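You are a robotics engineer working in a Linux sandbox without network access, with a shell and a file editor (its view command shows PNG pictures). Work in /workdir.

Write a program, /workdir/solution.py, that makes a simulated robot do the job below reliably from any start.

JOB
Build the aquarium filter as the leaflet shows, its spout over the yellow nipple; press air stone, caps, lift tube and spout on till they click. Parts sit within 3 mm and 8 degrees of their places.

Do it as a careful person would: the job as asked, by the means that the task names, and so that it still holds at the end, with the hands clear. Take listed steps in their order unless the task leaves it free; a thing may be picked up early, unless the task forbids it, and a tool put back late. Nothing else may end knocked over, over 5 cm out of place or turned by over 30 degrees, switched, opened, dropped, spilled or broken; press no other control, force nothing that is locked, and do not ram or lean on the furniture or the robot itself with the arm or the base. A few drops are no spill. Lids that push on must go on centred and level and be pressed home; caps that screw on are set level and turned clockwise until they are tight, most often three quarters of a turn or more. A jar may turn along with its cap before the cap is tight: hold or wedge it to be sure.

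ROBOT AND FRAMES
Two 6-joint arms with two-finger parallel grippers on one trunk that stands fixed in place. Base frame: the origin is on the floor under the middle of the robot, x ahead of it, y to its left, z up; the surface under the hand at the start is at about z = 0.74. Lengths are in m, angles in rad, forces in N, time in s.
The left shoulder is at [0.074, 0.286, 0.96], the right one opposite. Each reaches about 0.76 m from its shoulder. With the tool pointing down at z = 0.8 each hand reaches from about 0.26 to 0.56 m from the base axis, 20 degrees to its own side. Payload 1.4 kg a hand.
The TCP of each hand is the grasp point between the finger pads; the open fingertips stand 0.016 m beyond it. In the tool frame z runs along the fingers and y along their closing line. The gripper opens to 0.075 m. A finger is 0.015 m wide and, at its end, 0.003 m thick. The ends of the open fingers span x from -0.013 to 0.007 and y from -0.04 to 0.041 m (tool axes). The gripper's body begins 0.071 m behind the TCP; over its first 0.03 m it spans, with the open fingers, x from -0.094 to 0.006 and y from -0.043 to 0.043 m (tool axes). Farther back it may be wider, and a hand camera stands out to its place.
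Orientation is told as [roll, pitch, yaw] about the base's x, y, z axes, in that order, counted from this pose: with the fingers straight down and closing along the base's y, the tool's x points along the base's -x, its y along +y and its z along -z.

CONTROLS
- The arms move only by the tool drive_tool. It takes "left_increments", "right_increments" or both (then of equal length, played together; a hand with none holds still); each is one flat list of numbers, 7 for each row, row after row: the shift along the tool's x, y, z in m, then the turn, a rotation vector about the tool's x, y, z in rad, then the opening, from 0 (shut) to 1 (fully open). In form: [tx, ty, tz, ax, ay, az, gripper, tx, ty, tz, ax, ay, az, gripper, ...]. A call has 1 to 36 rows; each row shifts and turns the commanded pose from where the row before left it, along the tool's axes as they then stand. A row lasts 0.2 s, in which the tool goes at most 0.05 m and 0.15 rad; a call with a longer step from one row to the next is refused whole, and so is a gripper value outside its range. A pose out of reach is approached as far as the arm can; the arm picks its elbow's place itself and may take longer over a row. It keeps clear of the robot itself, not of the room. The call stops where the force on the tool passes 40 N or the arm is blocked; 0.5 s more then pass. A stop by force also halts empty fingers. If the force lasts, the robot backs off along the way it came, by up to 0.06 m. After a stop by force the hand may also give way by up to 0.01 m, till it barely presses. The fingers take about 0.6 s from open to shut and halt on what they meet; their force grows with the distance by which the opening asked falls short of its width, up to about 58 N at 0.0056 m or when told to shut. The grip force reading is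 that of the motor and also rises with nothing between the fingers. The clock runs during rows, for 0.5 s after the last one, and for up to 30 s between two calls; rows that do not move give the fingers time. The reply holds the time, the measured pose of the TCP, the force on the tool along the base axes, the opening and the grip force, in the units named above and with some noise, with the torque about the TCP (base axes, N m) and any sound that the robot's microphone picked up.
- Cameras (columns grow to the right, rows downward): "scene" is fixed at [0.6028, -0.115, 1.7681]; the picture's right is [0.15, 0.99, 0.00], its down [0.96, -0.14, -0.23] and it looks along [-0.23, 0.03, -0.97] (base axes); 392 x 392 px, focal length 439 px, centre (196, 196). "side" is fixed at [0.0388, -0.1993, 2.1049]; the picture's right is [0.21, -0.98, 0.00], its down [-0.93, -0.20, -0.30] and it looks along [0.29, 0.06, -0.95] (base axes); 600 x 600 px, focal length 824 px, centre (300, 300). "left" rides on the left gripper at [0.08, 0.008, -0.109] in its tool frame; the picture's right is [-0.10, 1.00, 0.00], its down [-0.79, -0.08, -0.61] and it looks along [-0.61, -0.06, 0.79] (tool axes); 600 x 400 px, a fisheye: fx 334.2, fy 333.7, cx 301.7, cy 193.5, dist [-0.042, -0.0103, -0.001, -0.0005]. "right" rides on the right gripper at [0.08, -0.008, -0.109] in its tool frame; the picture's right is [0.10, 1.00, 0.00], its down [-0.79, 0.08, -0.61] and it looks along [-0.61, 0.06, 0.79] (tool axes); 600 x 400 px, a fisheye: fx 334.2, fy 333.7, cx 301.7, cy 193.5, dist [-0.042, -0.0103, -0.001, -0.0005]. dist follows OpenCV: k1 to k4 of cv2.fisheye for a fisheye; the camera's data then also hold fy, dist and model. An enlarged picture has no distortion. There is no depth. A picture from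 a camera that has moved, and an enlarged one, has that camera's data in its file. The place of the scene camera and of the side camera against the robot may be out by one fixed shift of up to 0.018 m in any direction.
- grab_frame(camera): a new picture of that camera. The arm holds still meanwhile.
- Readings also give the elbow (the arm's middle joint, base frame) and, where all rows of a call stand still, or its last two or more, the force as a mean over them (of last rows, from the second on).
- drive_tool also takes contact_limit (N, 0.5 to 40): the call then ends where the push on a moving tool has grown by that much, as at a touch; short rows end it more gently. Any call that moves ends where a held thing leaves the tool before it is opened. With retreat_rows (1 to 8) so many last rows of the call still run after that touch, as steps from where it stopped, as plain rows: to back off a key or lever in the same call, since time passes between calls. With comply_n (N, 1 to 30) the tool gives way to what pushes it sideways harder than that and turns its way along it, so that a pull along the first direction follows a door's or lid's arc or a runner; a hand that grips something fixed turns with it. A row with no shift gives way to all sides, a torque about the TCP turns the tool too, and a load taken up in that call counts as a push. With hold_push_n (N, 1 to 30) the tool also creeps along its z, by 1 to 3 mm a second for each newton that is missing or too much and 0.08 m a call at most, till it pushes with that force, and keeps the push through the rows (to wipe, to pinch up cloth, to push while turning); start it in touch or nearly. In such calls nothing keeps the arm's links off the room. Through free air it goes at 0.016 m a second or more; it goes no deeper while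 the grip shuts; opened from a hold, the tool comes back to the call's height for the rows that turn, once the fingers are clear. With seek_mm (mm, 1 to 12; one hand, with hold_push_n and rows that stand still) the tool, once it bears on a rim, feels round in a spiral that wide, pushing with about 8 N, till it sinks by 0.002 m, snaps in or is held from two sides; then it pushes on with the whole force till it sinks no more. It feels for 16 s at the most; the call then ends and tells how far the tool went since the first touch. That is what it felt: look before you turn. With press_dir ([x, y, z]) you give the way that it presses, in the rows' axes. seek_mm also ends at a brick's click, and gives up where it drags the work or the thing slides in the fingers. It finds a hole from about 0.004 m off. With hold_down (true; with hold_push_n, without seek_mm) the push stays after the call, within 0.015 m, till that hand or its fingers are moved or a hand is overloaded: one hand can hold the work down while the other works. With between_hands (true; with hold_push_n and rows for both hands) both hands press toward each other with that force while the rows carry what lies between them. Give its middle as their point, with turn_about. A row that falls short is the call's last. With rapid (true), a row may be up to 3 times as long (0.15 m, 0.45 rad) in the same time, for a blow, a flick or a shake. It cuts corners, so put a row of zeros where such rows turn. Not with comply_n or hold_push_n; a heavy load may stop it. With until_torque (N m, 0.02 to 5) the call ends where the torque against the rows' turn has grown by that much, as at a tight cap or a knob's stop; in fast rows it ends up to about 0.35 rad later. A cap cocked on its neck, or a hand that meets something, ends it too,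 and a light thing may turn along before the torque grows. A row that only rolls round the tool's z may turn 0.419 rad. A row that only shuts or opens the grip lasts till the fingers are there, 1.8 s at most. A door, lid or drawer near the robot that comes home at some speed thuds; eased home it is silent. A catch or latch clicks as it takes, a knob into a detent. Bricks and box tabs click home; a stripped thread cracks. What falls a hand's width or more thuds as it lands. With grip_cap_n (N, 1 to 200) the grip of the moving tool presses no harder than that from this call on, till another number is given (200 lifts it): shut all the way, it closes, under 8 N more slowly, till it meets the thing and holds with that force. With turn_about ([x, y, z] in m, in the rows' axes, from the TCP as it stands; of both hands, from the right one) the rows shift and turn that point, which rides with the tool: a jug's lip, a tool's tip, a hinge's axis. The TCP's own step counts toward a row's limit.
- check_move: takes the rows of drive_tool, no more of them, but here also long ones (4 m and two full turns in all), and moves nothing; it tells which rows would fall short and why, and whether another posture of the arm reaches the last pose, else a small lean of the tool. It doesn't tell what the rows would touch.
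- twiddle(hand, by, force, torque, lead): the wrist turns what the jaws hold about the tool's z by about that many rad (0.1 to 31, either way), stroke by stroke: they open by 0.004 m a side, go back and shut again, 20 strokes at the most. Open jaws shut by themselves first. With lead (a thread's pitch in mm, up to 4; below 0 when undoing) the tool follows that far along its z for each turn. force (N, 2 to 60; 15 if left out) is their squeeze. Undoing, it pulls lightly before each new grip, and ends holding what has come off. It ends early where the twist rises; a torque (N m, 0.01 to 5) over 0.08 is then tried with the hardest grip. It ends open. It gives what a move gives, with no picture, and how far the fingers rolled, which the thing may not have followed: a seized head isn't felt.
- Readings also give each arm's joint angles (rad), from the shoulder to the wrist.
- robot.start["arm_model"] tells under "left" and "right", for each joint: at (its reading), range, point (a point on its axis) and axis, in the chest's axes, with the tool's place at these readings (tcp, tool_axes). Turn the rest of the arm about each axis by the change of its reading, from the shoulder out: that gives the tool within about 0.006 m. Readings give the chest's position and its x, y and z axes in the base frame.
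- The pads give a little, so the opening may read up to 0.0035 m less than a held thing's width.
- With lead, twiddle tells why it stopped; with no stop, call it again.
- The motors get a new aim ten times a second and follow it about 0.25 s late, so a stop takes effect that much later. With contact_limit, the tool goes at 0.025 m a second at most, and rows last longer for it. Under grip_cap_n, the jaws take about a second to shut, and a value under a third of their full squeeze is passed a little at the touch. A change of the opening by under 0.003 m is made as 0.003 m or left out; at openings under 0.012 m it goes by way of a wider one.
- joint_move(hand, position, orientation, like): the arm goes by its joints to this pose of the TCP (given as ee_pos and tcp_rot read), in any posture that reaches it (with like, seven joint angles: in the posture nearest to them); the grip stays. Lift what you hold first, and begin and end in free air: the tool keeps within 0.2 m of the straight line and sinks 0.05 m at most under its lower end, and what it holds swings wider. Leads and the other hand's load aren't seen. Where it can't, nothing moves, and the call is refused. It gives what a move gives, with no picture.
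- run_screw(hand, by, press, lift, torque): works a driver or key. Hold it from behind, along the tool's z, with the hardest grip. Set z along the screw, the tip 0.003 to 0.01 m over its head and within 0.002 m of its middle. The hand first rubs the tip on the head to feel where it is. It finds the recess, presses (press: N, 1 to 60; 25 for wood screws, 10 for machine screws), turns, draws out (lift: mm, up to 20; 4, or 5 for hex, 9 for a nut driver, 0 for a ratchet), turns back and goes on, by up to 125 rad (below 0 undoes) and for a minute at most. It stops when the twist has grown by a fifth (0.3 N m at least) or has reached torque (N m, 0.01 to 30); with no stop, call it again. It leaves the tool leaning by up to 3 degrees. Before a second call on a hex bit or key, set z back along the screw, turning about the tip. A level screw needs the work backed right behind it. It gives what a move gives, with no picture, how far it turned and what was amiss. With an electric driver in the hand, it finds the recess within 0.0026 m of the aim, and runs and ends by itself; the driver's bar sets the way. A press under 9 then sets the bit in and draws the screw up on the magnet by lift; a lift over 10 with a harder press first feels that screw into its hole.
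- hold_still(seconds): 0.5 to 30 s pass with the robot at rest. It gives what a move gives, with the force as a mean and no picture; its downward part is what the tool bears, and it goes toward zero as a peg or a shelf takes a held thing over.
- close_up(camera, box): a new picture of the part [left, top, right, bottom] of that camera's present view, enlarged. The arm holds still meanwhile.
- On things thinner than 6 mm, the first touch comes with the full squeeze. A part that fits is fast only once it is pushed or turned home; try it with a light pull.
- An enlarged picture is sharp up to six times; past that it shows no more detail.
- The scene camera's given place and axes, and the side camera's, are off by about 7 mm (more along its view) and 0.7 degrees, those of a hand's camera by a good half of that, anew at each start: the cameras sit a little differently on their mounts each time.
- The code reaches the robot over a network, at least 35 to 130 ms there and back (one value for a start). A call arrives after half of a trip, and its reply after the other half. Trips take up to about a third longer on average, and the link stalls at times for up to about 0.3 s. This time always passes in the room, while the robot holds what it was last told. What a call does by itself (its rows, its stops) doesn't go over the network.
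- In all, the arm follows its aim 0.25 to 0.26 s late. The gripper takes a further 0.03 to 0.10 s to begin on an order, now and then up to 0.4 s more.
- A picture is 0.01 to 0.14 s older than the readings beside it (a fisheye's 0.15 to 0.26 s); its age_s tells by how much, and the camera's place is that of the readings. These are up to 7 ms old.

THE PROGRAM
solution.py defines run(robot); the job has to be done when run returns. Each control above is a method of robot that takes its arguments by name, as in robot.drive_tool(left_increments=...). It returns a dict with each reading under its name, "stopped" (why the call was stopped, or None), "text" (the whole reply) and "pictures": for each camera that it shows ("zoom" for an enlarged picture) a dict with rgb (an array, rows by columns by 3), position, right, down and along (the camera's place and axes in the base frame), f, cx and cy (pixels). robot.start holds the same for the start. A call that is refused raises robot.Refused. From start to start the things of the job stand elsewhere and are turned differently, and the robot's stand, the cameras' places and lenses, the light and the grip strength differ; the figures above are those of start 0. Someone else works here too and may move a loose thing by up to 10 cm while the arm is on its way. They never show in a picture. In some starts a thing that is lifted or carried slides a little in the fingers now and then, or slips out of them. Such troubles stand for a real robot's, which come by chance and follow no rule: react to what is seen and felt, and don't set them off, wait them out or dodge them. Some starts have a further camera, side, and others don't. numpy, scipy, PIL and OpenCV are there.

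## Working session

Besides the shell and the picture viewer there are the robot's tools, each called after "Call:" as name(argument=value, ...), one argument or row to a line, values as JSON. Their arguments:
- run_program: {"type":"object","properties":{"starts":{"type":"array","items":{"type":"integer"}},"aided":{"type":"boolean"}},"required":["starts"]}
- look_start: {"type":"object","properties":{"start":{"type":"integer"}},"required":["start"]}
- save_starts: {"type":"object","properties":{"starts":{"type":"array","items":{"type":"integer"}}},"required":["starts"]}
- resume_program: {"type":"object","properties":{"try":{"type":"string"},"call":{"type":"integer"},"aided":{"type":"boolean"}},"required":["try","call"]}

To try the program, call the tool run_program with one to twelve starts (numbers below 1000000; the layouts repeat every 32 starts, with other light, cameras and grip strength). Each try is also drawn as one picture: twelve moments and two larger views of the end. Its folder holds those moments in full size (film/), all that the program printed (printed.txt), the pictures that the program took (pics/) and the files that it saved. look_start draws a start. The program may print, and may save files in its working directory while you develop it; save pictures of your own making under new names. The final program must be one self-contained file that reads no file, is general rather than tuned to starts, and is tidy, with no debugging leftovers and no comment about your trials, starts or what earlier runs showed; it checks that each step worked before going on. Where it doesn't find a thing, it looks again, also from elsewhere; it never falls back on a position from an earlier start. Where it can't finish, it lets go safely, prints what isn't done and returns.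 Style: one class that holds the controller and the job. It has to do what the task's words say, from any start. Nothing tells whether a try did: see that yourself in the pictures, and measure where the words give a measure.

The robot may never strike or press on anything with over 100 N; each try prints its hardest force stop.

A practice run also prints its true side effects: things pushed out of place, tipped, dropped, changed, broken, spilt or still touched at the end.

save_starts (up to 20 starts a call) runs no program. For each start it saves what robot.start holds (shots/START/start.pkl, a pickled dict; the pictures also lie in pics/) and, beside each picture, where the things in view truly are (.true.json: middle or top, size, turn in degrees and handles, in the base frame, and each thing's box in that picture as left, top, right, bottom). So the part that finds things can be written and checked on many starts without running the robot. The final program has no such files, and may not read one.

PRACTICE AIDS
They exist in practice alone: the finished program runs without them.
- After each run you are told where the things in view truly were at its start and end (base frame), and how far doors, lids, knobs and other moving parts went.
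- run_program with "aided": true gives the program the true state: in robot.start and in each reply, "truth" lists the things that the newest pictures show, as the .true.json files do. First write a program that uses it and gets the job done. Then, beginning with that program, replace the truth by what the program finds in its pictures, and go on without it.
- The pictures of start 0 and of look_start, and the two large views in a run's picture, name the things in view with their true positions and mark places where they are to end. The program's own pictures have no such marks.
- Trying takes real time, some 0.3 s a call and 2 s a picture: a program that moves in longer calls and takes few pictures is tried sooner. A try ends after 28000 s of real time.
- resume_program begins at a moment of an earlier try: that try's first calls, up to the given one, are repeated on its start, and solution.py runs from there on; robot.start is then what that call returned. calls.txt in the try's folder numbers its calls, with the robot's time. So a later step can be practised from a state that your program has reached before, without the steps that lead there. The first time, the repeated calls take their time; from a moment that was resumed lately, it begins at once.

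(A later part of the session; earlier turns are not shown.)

```bash
cd /workdir && cat src/10_poses.py src/20_arm.py src/30_parts.py
```

```text
"""Builds the aquarium filter of the leaflet with the two-armed robot.

The parts are found by colour and outline, and measured by fitting their shapes to the edges in
the pictures. All measurements go into one least-squares estimate, which also learns the errors
of the arms and the cameras. Each part is then gripped in a way that suits both its resting place
and its seat, measured in the hand, set on, pressed home where it has to click, and checked.

Poses are 4 x 4 matrices and twists are (shift, rotation vector), in metres and radians.
"""
import itertools
import operator
from types import SimpleNamespace as Record

import cv2
import numpy as np
from scipy.linalg import block_diag, cho_factor, cho_solve
from scipy.ndimage import gaussian_filter1d
from scipy.spatial import ConvexHull
from scipy.spatial.transform import Rotation

MM = 0.001
TABLE = 0.74
UP = np.array([0.0, 0.0, 1.0])
FINGERS_DOWN = np.diag([-1.0, 1.0, -1.0])
COST = operator.attrgetter('cost')
norm = np.linalg.norm


# ---------------------------------------------------------------- poses

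def rx(angle):
    c, s = np.cos(angle), np.sin(angle)
    return np.array([[1, 0, 0], [0, c, -s], [0, s, c]])


def ry(angle):
    c, s = np.cos(angle), np.sin(angle)
    return np.array([[c, 0, s], [0, 1, 0], [-s, 0, c]])


def rz(angle):
    c, s = np.cos(angle), np.sin(angle)
    return np.array([[c, -s, 0], [s, c, 0], [0, 0, 1]])


def frame(turn, place=(0, 0, 0)):
    pose = np.eye(4)
    pose[:3, :3] = turn
    pose[:3, 3] = place
    return pose


def shift(x, y, z):
    return frame(np.eye(3), (x, y, z))


def raised(pose, height):
    return shift(0, 0, height) @ pose


def inverse(pose):
    return frame(pose[:3, :3].T, -pose[:3, 3] @ pose[:3, :3])


def moved(pose, points):
    return points @ pose[:3, :3].T + pose[:3, 3]


def skew(v):
    return np.array([[0, -v[2], v[1]], [v[2], 0, -v[0]], [-v[1], v[0], 0]])


def twist(x):
    return frame(cv2.Rodrigues(np.array(x[3:], float))[0], x[:3])


def twist_slope(x):
    """The motion, in the outer axes, that a small change of a twist's numbers makes."""
    slope = np.eye(6)
    slope[3:, 3:] += skew(x[3:]) / 2 + skew(x[3:]) @ skew(x[3:]) / 6
    slope[:3, 3:] = skew(x[:3]) @ slope[3:, 3:]
    return slope


def untwist(pose):
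    axis = np.array([pose[2, 1] - pose[1, 2], pose[0, 2] - pose[2, 0], pose[1, 0] - pose[0, 1]])
    size = norm(axis) + 1e-12
    angle = np.arctan2(size, pose[0, 0] + pose[1, 1] + pose[2, 2] - 1)
    return np.concatenate([pose[:3, 3], axis * angle / size])


def adjoint(pose):
    """Takes a twist in the pose's own axes to the same motion in the outer axes."""
    matrix = np.zeros((6, 6))
    matrix[:3, :3] = matrix[3:, 3:] = pose[:3, :3]
    matrix[:3, 3:] = skew(pose[:3, 3]) @ pose[:3, :3]
    return matrix


def tether(pose, spread, pivot=None):
    """The weight on a pose's own twist, for a spread in the outer axes round a pivot."""
    pivot = pose[:3, 3] if pivot is None else pivot
    scaled = adjoint(shift(*-pivot) @ pose) / np.array(spread)[:, None]
    return scaled.T @ scaled


def nudged(pose, ways, counts, step):
    """The pose, shifted to each point of a grid of so many steps along the given directions."""
    grid = np.array(list(itertools.product(*(range(-count, count + 1) for count in counts))))
    poses = np.tile(pose, (len(grid), 1, 1))
    poses[:, :3, 3] += step * grid @ np.array(ways)
    return poses


# ---------------------------------------------------------------- the arms

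SIDE = {'left': 1.0, 'right': -1.0}
OTHER = {'left': 'right', 'right': 'left'}
ROOT = {hand: np.array([0.06, 0.3 * side, 0.96]) for hand, side in SIDE.items()}
SHOULDER, UPPER_ARM, WRIST = 0.02, 0.264, 0.074
FOREARM = np.array([-0.06, 0.0, 0.245])
PALM_TO_TCP = np.array([0.044, 0.0, 0.1663])
JOINT_LOW = np.array([-2.0, -1.536, 0.4, -1.536, -1.4, -2.059])
JOINT_HIGH = np.array([2.0, 2.059, 3.05, 1.536, 1.4, 2.059])
PARKED = {hand: np.array([side * 0.9, -0.25, 1.9, 1.35, 0, 0]) for hand, side in SIDE.items()}
TRUNK_EDGE = (0.174, 0.885)
WIDEST, FINGERTIP = 0.075, 0.016
STIFFNESS = np.array([80.0, 80.0, 80.0, 10.0, 10.0, 10.0])
FRICTION_LAG = np.array([0.004, 0.012, 0.010, 0.006, 0.006, 0.005])

# The errors of an arm, with their spreads: its mount, then for each joint the offset, the sag per
# N m, the play and the change as the elbow straightens, and last the mount of the hand's camera.
ARM_SPREAD = np.array([0.012] * 3 + [0.015] * 3 + [0.03] * 3 + [0.06] * 3 + [0.0005] * 3
                      + [0.003] * 3 + [0.0006] * 6 + [0.02, 0.06, 0.1, 0.04, 0.005, 0.005]
                      + [0.003] * 3 + [0.005] * 3)
SAG = np.array([1.7, 1.0, 0.8, 5.5, 5.5, 5.5]) / 1000
PLAY = np.array([2.6, 2.6, 2.6, 1.8, 2.1, 1.9]) / 1000
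USUAL_ERRORS = np.concatenate([np.zeros(6), SAG, PLAY, np.zeros(6)])
CAMERA_SPREAD = np.array([0.015] * 3 + [0.012] * 3)


def chain(hand, q):
    """The tool's pose at these joint angles, each joint's axis and a point on it."""
    yaw = rz(q[0])
    pitch = yaw @ ry(q[1] + q[2] + q[3])
    turn = pitch @ rx(q[4]) @ rz(q[5])
    shoulder = ROOT[hand] + SHOULDER * yaw[:, 0]
    elbow = shoulder + UPPER_ARM * (yaw @ ry(q[1]))[:, 2]
    wrist = elbow + yaw @ ry(q[1] + q[2]) @ FOREARM
    palm = wrist + WRIST * pitch[:, 2]
    axes = np.array([UP, yaw[:, 1], yaw[:, 1], yaw[:, 1], pitch[:, 0], turn[:, 2]])
    points = np.array([ROOT[hand], shoulder, elbow, wrist, palm, palm])
    return frame(turn, palm + turn @ PALM_TO_TCP), axes, points


def forward(hand, q):
    return chain(hand, q)[0]


def backward(hand, tool):
    """Joint angles for a tool pose, or for many; the arm is stretched toward one too far off."""
    x, y, z = np.moveaxis(tool[..., :3, 3] - tool[..., :3, :3] @ PALM_TO_TCP - ROOT[hand], -1, 0)
    yaw = np.arctan2(y, x)
    ahead = np.cos(yaw) * tool[..., 0, 2] + np.sin(yaw) * tool[..., 1, 2]
    aside = [np.cos(yaw) * tool[..., 1, i] - np.sin(yaw) * tool[..., 0, i] for i in range(3)]
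    pitch = np.arctan2(ahead, tool[..., 2, 2]) % (2 * np.pi)
    out = np.hypot(x, y) - SHOULDER - WRIST * np.sin(pitch)
    up = z - WRIST * np.cos(pitch)
    a, b = UPPER_ARM, np.hypot(FOREARM[0], FOREARM[2])
    bend = np.arccos(np.clip((out * out + up * up - a * a - b * b) / (2 * a * b), -1, 1))
    lift = np.arctan2(out, up) - np.arctan2(b * np.sin(bend), a + b * np.cos(bend))
    elbow = bend - np.arctan2(FOREARM[0], FOREARM[2])
    lean = np.arctan2(-aside[2], np.hypot(aside[0], aside[1]))
    roll = np.arctan2(aside[0], aside[1])
    return np.stack([yaw, lift, elbow, pitch - lift - elbow, lean, roll], -1)


def bones(hand, q):
    """The arm as rods with a radius: upper arm, forearm, wrist and the motor that juts from it."""
    _, axes, joints = chain(hand, q)
    ends = [*joints[1:5], joints[4] - 0.065 * axes[4]]
    return list(zip(ends, ends[1:], (0.05, 0.05, 0.05, 0.04)))


def joint_room(q):
    return np.minimum(q - JOINT_LOW, JOINT_HIGH - q).min(-1)


def joint_line(a, b, count):
    return list(np.linspace(a, b, count + 1)[1:])


def tool_step(hand, a, b):
    return untwist(inverse(forward(hand, a)) @ forward(hand, b))


def row_count(hand, a, b):
    """How many rows a move between two sets of joint angles takes at the usual pace."""
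    step = tool_step(hand, a, b)
    return max(norm(step[:3]) / 0.035, norm(step[3:]) / 0.11, abs(b - a).max() / 0.18)


def paced(hand, path, speed):
    """The joint angles for each row of a move along a path, with a gentle start and end."""
    lengths = np.array([row_count(hand, a, b) + 1e-9 for a, b in zip(path, path[1:])])
    count = int(lengths.sum() / speed + 2.5)
    pace = np.minimum(np.minimum(np.arange(1, count + 1), np.arange(count, 0, -1)), 2.5)
    covered, marks = np.cumsum(pace) / pace.sum() * lengths.sum(), np.append(0, np.cumsum(lengths))
    return np.transpose([np.interp(covered, marks, joint) for joint in path.T])


def point_jacobian(hand, q, point):
    _, axes, points = chain(hand, q)
    return np.cross(axes, point - points).T


def read_joints(reply, hand):
    """The six joint angles of a reply, sharpened by its finer reading of the TCP."""
    a, sign = reply[hand + '_joint angles'], -SIDE[hand]
    q = np.array([sign * a[0], a[1], a[3], a[4], sign * (a[5] - np.pi / 2), sign * a[6]])
    tcp = forward(hand, q)[:3, 3]
    slope = point_jacobian(hand, q, tcp)
    miss = np.array(reply[hand + '_ee_pos']) - tcp
    return q + slope.T @ np.linalg.solve(slope @ slope.T + 0.01 * np.eye(3), miss)


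def weight_torques(hand, q):
    """Roughly what each joint bears of the arm's own weight."""
    tool, axes, points = chain(hand, q)
    middles = (points + np.vstack([points[1:], tool[:3, 3] - 0.036 * tool[:3, 0]])) / 2
    weights = np.array([[0.0], [12.7], [8.8], [4.4], [3.9], [5.9]])
    beyond = np.triu(np.ones((6, 6)))
    moments = beyond @ (weights * middles) - beyond @ weights * points
    return axes[:, 1] * moments[:, 0] - axes[:, 0] * moments[:, 1]


def error_causes(hand, q, heading=0.0, push=0.0):
    """How far each joint is off its reading for one unit of each of the joints' errors."""
    torques = weight_torques(hand, q) - heading * FRICTION_LAG * STIFFNESS / 2 - 0.7 * push
    return np.hstack([np.eye(6), np.diag(torques), np.diag(np.tanh(torques / 0.06)),
                      np.eye(6) * min(max(1 - q[2], 0), 0.5)])


def gripper_corners(opening):
    """The hand as convex pieces, each by its corners in the tool frame."""
    finger = ([(6.5, 16, 2.5), (-5, 16, 2.5), (6.5, -12, 8.5), (-30, -12, 8.5)],
              [(6.5, -12, 8.5), (-30, -12, 8.5), (-55, -36, 17), (6.5, -52, 23), (6.5, -68, 23),
               (-55, -68, 23), (-55, -52, 23)],
              [(-55, -36, 17), (-92, -52, 23), (-92, -68, 23), (-55, -68, 23), (-55, -52, 23)])
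    pieces = [[(x, side * (opening / MM / 2 + y), z) for x, z, thick in part for y in (0, thick)]
              for part in finger for side in (1, -1)]
    boxes = (((-94, 7), (-45, 45), (-92, -62)), ((-76, -12), (-32, 32), (-200, -90)),
             ((-15, 76), (-12, 12), (-129, -113)))
    pieces += [list(itertools.product(*box)) for box in boxes]
    camera = ((88, -103), (101, -121), (85, -134), (71, -116))
    pieces.append([(x, y, z) for x, z in camera for y in (-23, 23)])
    return [np.array(corners) * MM for corners in pieces]


def hull_planes(corners):
    return np.unique(ConvexHull(corners).equations.round(6), axis=0)


def hull_distance(planes, points):
    return (planes[:, :3] @ points.T + planes[:, 3:]).max(0)


def hull_hides(planes, points, eye):
    """Which of the points a convex body hides from the eye."""
    a = planes[:, :3] @ points.T + planes[:, 3:]
    b = planes[:, :3] @ eye[:, None] + planes[:, 3:]
    t = a / (a - b + 1e-15)
    enter = np.where((a > 0) & (b <= 0), t, 0).max(0)
    leave = np.where((a <= 0) & (b > 0), t, 1).min(0)
    return ~((a > 0) & (b > 0)).any(0) & (enter < leave)


OPEN_HAND = np.vstack(gripper_corners(WIDEST))
SHUT_HAND = [hull_planes(corners) for corners in gripper_corners(0)]
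FINGER_PLANES, BODY_PLANES = SHUT_HAND[0:6:2], SHUT_HAND[6:]


def finger_distance(opening, points):
    """How far points in the tool frame are from the nearer finger."""
    folded = np.column_stack([points[:, 0], abs(points[:, 1]) - opening / 2, points[:, 2]])
    return np.min([hull_distance(planes, folded) for planes in FINGER_PLANES], 0)


def body_distance(points):
    return np.min([hull_distance(planes, points) for planes in BODY_PLANES], 0)


def segment_distance(a, b, points):
    share = np.clip((points - a) @ (b - a) / ((b - a) @ (b - a)), 0, 1)
    return norm(points - a - share[:, None] * (b - a), axis=1)


# ---------------------------------------------------------------- the parts

GREEN, BLUE, BLACK, YELLOW, CREAM, SKY, WHITE, CLEAR, GREY = range(9)
POST_SPACING, POST_TOP = 60 * MM, 139 * MM


def lathe(colour, profile, pose=np.eye(4), core=(0, 0)):
    """A turned body from its (radius, height) profile in mm; a core spreads it into a slab."""
    return Record(colour=colour, profile=np.array(profile) * MM, pose=pose,
                  core=np.array(core) * MM)


def bead(colour, radius, height):
    return lathe(colour, [(10.6, 0), (radius - 2, 0), (radius, 2), (radius, height - 2),
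                          (radius - 2, height), (10.6, height), (8.6, height - 2), (8.6, 2)])


def post(side):
    return lathe(GREY, [(0, 21.3), (8, 21.3), (8, 134.3), (5.2, 139), (0, 139)],
                 shift(0, side * POST_SPACING, 0))


# Each part stands as it is built in, with its origin at its foot; nipple and nozzle point to -x.
# Its last body is the one by whose colour it is sought.
SHAPES = {
    'base': [lathe(BLACK, [(0, 0), (24, 0), (25, 1), (25, 20.3), (24, 21.3), (0, 21.3)],
                   core=(15, 70)),
             post(1), post(-1),
             lathe(BLACK, [(0, 21.3), (10.5, 21.3), (10.5, 31.9), (9.1, 33.3), (2.1, 33.3),
                           (2.1, 42.4), (0, 42.4)]),
             lathe(YELLOW, [(0, 21.3), (7, 21.3), (7, 25.3), (3, 25.3), (3, 36), (1.8, 37.2),
                            (0, 37.2)], shift(-30 * MM, 0, 0))],
    'air stone': [lathe(WHITE, [(3.3, 0), (7, 0), (7, 10.5), (2.3, 10.5), (2.3, 1)]),
                  lathe(SKY, [(0, 10.5), (7.1, 10.5), (7.1, 26.7), (5.3, 28.5), (0, 28.5)])],
    'cup': [lathe(GREEN, [(8.6, 0), (28, 0), (28, 35.5), (26, 35.5), (24.5, 34), (24.5, 4),
                          (8.6, 4)])],
    'ring': [bead(CREAM, 23, 25)],
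    'lid': [lathe(GREEN, [(8.6, 0), (24, 0), (24, 6), (28, 6), (28, 13.5), (8.6, 13.5)])],
    'black sponge': [bead(BLACK, 28, 35)],
    'blue sponge': [bead(BLUE, 28, 25)],
    'cap': [lathe(BLACK, [(8.3, 0), (13.2, 0), (13.2, 11.2), (11, 16.7), (0, 16.7), (0, 13),
                          (8.3, 13)])],
    'lift tube': [lathe(GREEN, [(12.3, 0), (16.8, 0), (16.8, 11.8), (10.8, 11.8), (10.8, 1.5)]),
                  lathe(CLEAR, [(11.5, 11.8), (12.5, 11.8), (12.5, 145), (11.5, 145)])],
    'spout': [lathe(GREEN, [(8, 10), (10.4, 10), (10.4, 35.8), (8, 35.8)],
                    frame(ry(-np.pi / 2), (0, 0, 26 * MM))),
              lathe(GREEN, [(14.4, 0), (16.2, 0), (16.2, 34.2), (10.8, 42), (0, 42), (0, 14),
                            (12.9, 14), (12.9, 1.5)])],
}


def middle_of(body):
    return moved(body.pose, (body.profile[:, 1].min() + body.profile[:, 1].max()) / 2 * UP)


def round_about(body, radius, step):
    """Directions round a lathe body, about a step apart, and the centre that each starts from."""
    count = int(min(max(2 * np.pi * radius / step, 8), 120))
    angles = (np.arange(count) + 0.5) * 2 * np.pi / count
    ways = np.column_stack([np.cos(angles), np.sin(angles)])
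    centres = np.sign(ways) * body.core
    if body.core.any():
        for way in np.array([(1, 0), (-1, 0), (0, 1), (0, -1)]):
            along = way[::-1] * body.core
            spread = np.linspace(-1, 1, int(min(max(2 * norm(along) / step, 2), 60)))[:, None]
            ways = np.vstack([ways, way + 0 * spread])
            centres = np.vstack([centres, way * body.core + spread * along])
    return ways, centres


def surface(shape, step):
    """Points all over a shape."""
    points = []
    for body in shape:
        for a, b in zip(body.profile, np.roll(body.profile, -1, 0)):
            for radius, z in np.linspace(a, b, int(norm(b - a) / step) + 1, endpoint=False):
                ways, centres = round_about(body, radius, step)
                ring = np.column_stack([centres + radius * ways, np.full(len(ways), z)])
                points.append(moved(body.pose, ring))
    return np.vstack(points)


def lathe_hides(body, points, eye):
    """Which of the points a lathe body hides from the eye, all in the body's frame."""
    ray = eye - points
    if body.core.any():
        high = np.append(body.core + 0.85 * body.profile[:, 0].max(), body.profile[:, 1].max() - MM)
        a, b = (high * (-1, -1, 0) - points) / ray, (high - points) / ray
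        return np.maximum(np.minimum(a, b).max(1), 0) < np.maximum(a, b).min(1)
    radius, z = body.profile.T
    grow, rise = (np.roll(body.profile, -1, 0) - body.profile).T
    climb = np.where(abs(ray[:, 2:]) < 1e-7, 1e-7, ray[:, 2:])
    t0, t1 = (z - points[:, 2:]) / climb, np.where(abs(rise) < 1e-6, 1e-6, rise) / climb
    x0, y0 = points[:, :1] + t0 * ray[:, :1], points[:, 1:2] + t0 * ray[:, 1:2]
    x1, y1 = t1 * ray[:, :1], t1 * ray[:, 1:2]
    a = x1 * x1 + y1 * y1 - grow * grow + 1e-18
    b = x0 * x1 + y0 * y1 - radius * grow
    square = b * b - a * (x0 * x0 + y0 * y0 - radius * radius)
    root = np.sqrt(np.maximum(square, 0))
    hit = np.zeros(square.shape, bool)
    for s in ((-b - root) / a, (-b + root) / a):
        hit |= (square > 0) & (abs(s - 0.5) <= 0.5) & (abs(t0 + s * t1 - 0.5) < 0.5)
    return hit.any(1)


def shape_hides(shape, pose, points, eye):
    hidden = np.zeros(len(points), bool)
    for body in shape:
        back = inverse(pose @ body.pose)
        local, origin = moved(back, points), moved(back, eye)
        low, high = body.profile.min(0), body.profile.max(0)
        middle = (low[1] + high[1]) / 2 * UP - origin
        ahead = (local - origin) @ middle / norm(local - origin, axis=1)
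        size = np.hypot(high[0] + norm(body.core), (high[1] - low[1]) / 2)
        near = ~hidden & (middle @ middle - ahead ** 2 < size ** 2)
        if near.any():
            hidden[near] = lathe_hides(body, local[near], origin)
    return hidden


EDGE_POINT = np.dtype([('at', float, 3), ('along', float, 3), ('out', float, 3),
                       ('outline', bool), ('colour', int)])


def edge_points(body, centres, ways, radius, z, along, normal, outline):
    edges = np.zeros(len(ways), EDGE_POINT)
    edges['at'][:, :2], edges['at'][:, 2] = centres + radius * ways, z
    edges['out'][:, :2], edges['out'][:, 2] = normal[0] * ways, normal[1]
    edges['along'], edges['outline'], edges['colour'] = along, outline, body.colour
    return edges


def lathe_edges(body, eye, step):
    """The rims and the flanks of a lathe body that face the eye."""
    eye = moved(inverse(body.pose), eye)
    sides = np.roll(body.profile, -1, 0) - body.profile
    normals = sides[:, ::-1] * (1, -1) / norm(sides, axis=1)[:, None]
    found = []
    for i, (radius, z) in enumerate(body.profile):
        before, after = normals[i - 1], normals[i]
        if radius > 0:
            ways, centres = round_about(body, radius, step)
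            outward = ((eye[:2] - centres) * ways).sum(1) - radius
            first, second = (n[0] * outward + n[1] * (eye[2] - z) > 0 for n in (before, after))
            keep = first | second if sides[i - 1] @ after > 0 else first & second
            along = ways[keep] @ np.array([[0, 1, 0], [-1, 0, 0]])
            found.append(edge_points(body, centres[keep], ways[keep], radius, z, along,
                                     (before + after) / norm(before + after),
                                     (first != second)[keep]))
        count = int(min(norm(sides[i]) / step + 0.6, 50))
        if after[0] > 0.1 and count and not body.core.any():
            graze = (radius - after[1] / after[0] * (eye[2] - z)) / (norm(eye[:2]) + 1e-9)
            line = body.profile[i] + np.outer((np.arange(count) + 0.5) / count, sides[i])
            for sign in (1, -1) if abs(graze) < 1 else ():
                way = rz(np.arctan2(eye[1], eye[0]) + sign * np.arccos(graze))[:2, 0]
                found.append(edge_points(body, 0, np.tile(way, (count, 1)), line[:, :1], line[:, 1],
                                         np.append(-after[1] * way, after[0]), after, True))
    return moved_edges(body.pose, np.concatenate(found, dtype=EDGE_POINT))


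def moved_edges(pose, edges):
    edges = edges.copy()
    edges['at'] = moved(pose, edges['at'])
    for field in ('along', 'out'):
        edges[field] = edges[field] @ pose[:3, :3].T
    return edges


def shape_edges(shape, eye, step):
    """The edges of a shape that it does not hide itself, in its own frame."""
    edges = np.concatenate([lathe_edges(body, eye, step) for body in shape], dtype=EDGE_POINT)
    edges = edges[~shape_hides(shape, np.eye(4), edges['at'] + 0.2 * MM * edges['out'], eye)]
    across = np.cross(edges['at'] - eye, edges['along'])
    sign = np.where((across * edges['out']).sum(1) < 0, -1, 1)
    edges['out'] = across * (sign / (norm(across, axis=1) + 1e-12))[:, None]
    outline = np.flatnonzero(edges['outline'])
    behind = eye + 4 * (edges['at'] + 0.6 * MM * edges['out'] - eye)[outline]
    edges['outline'][outline] = ~shape_hides(shape, np.eye(4), behind, eye)
    return edges
```

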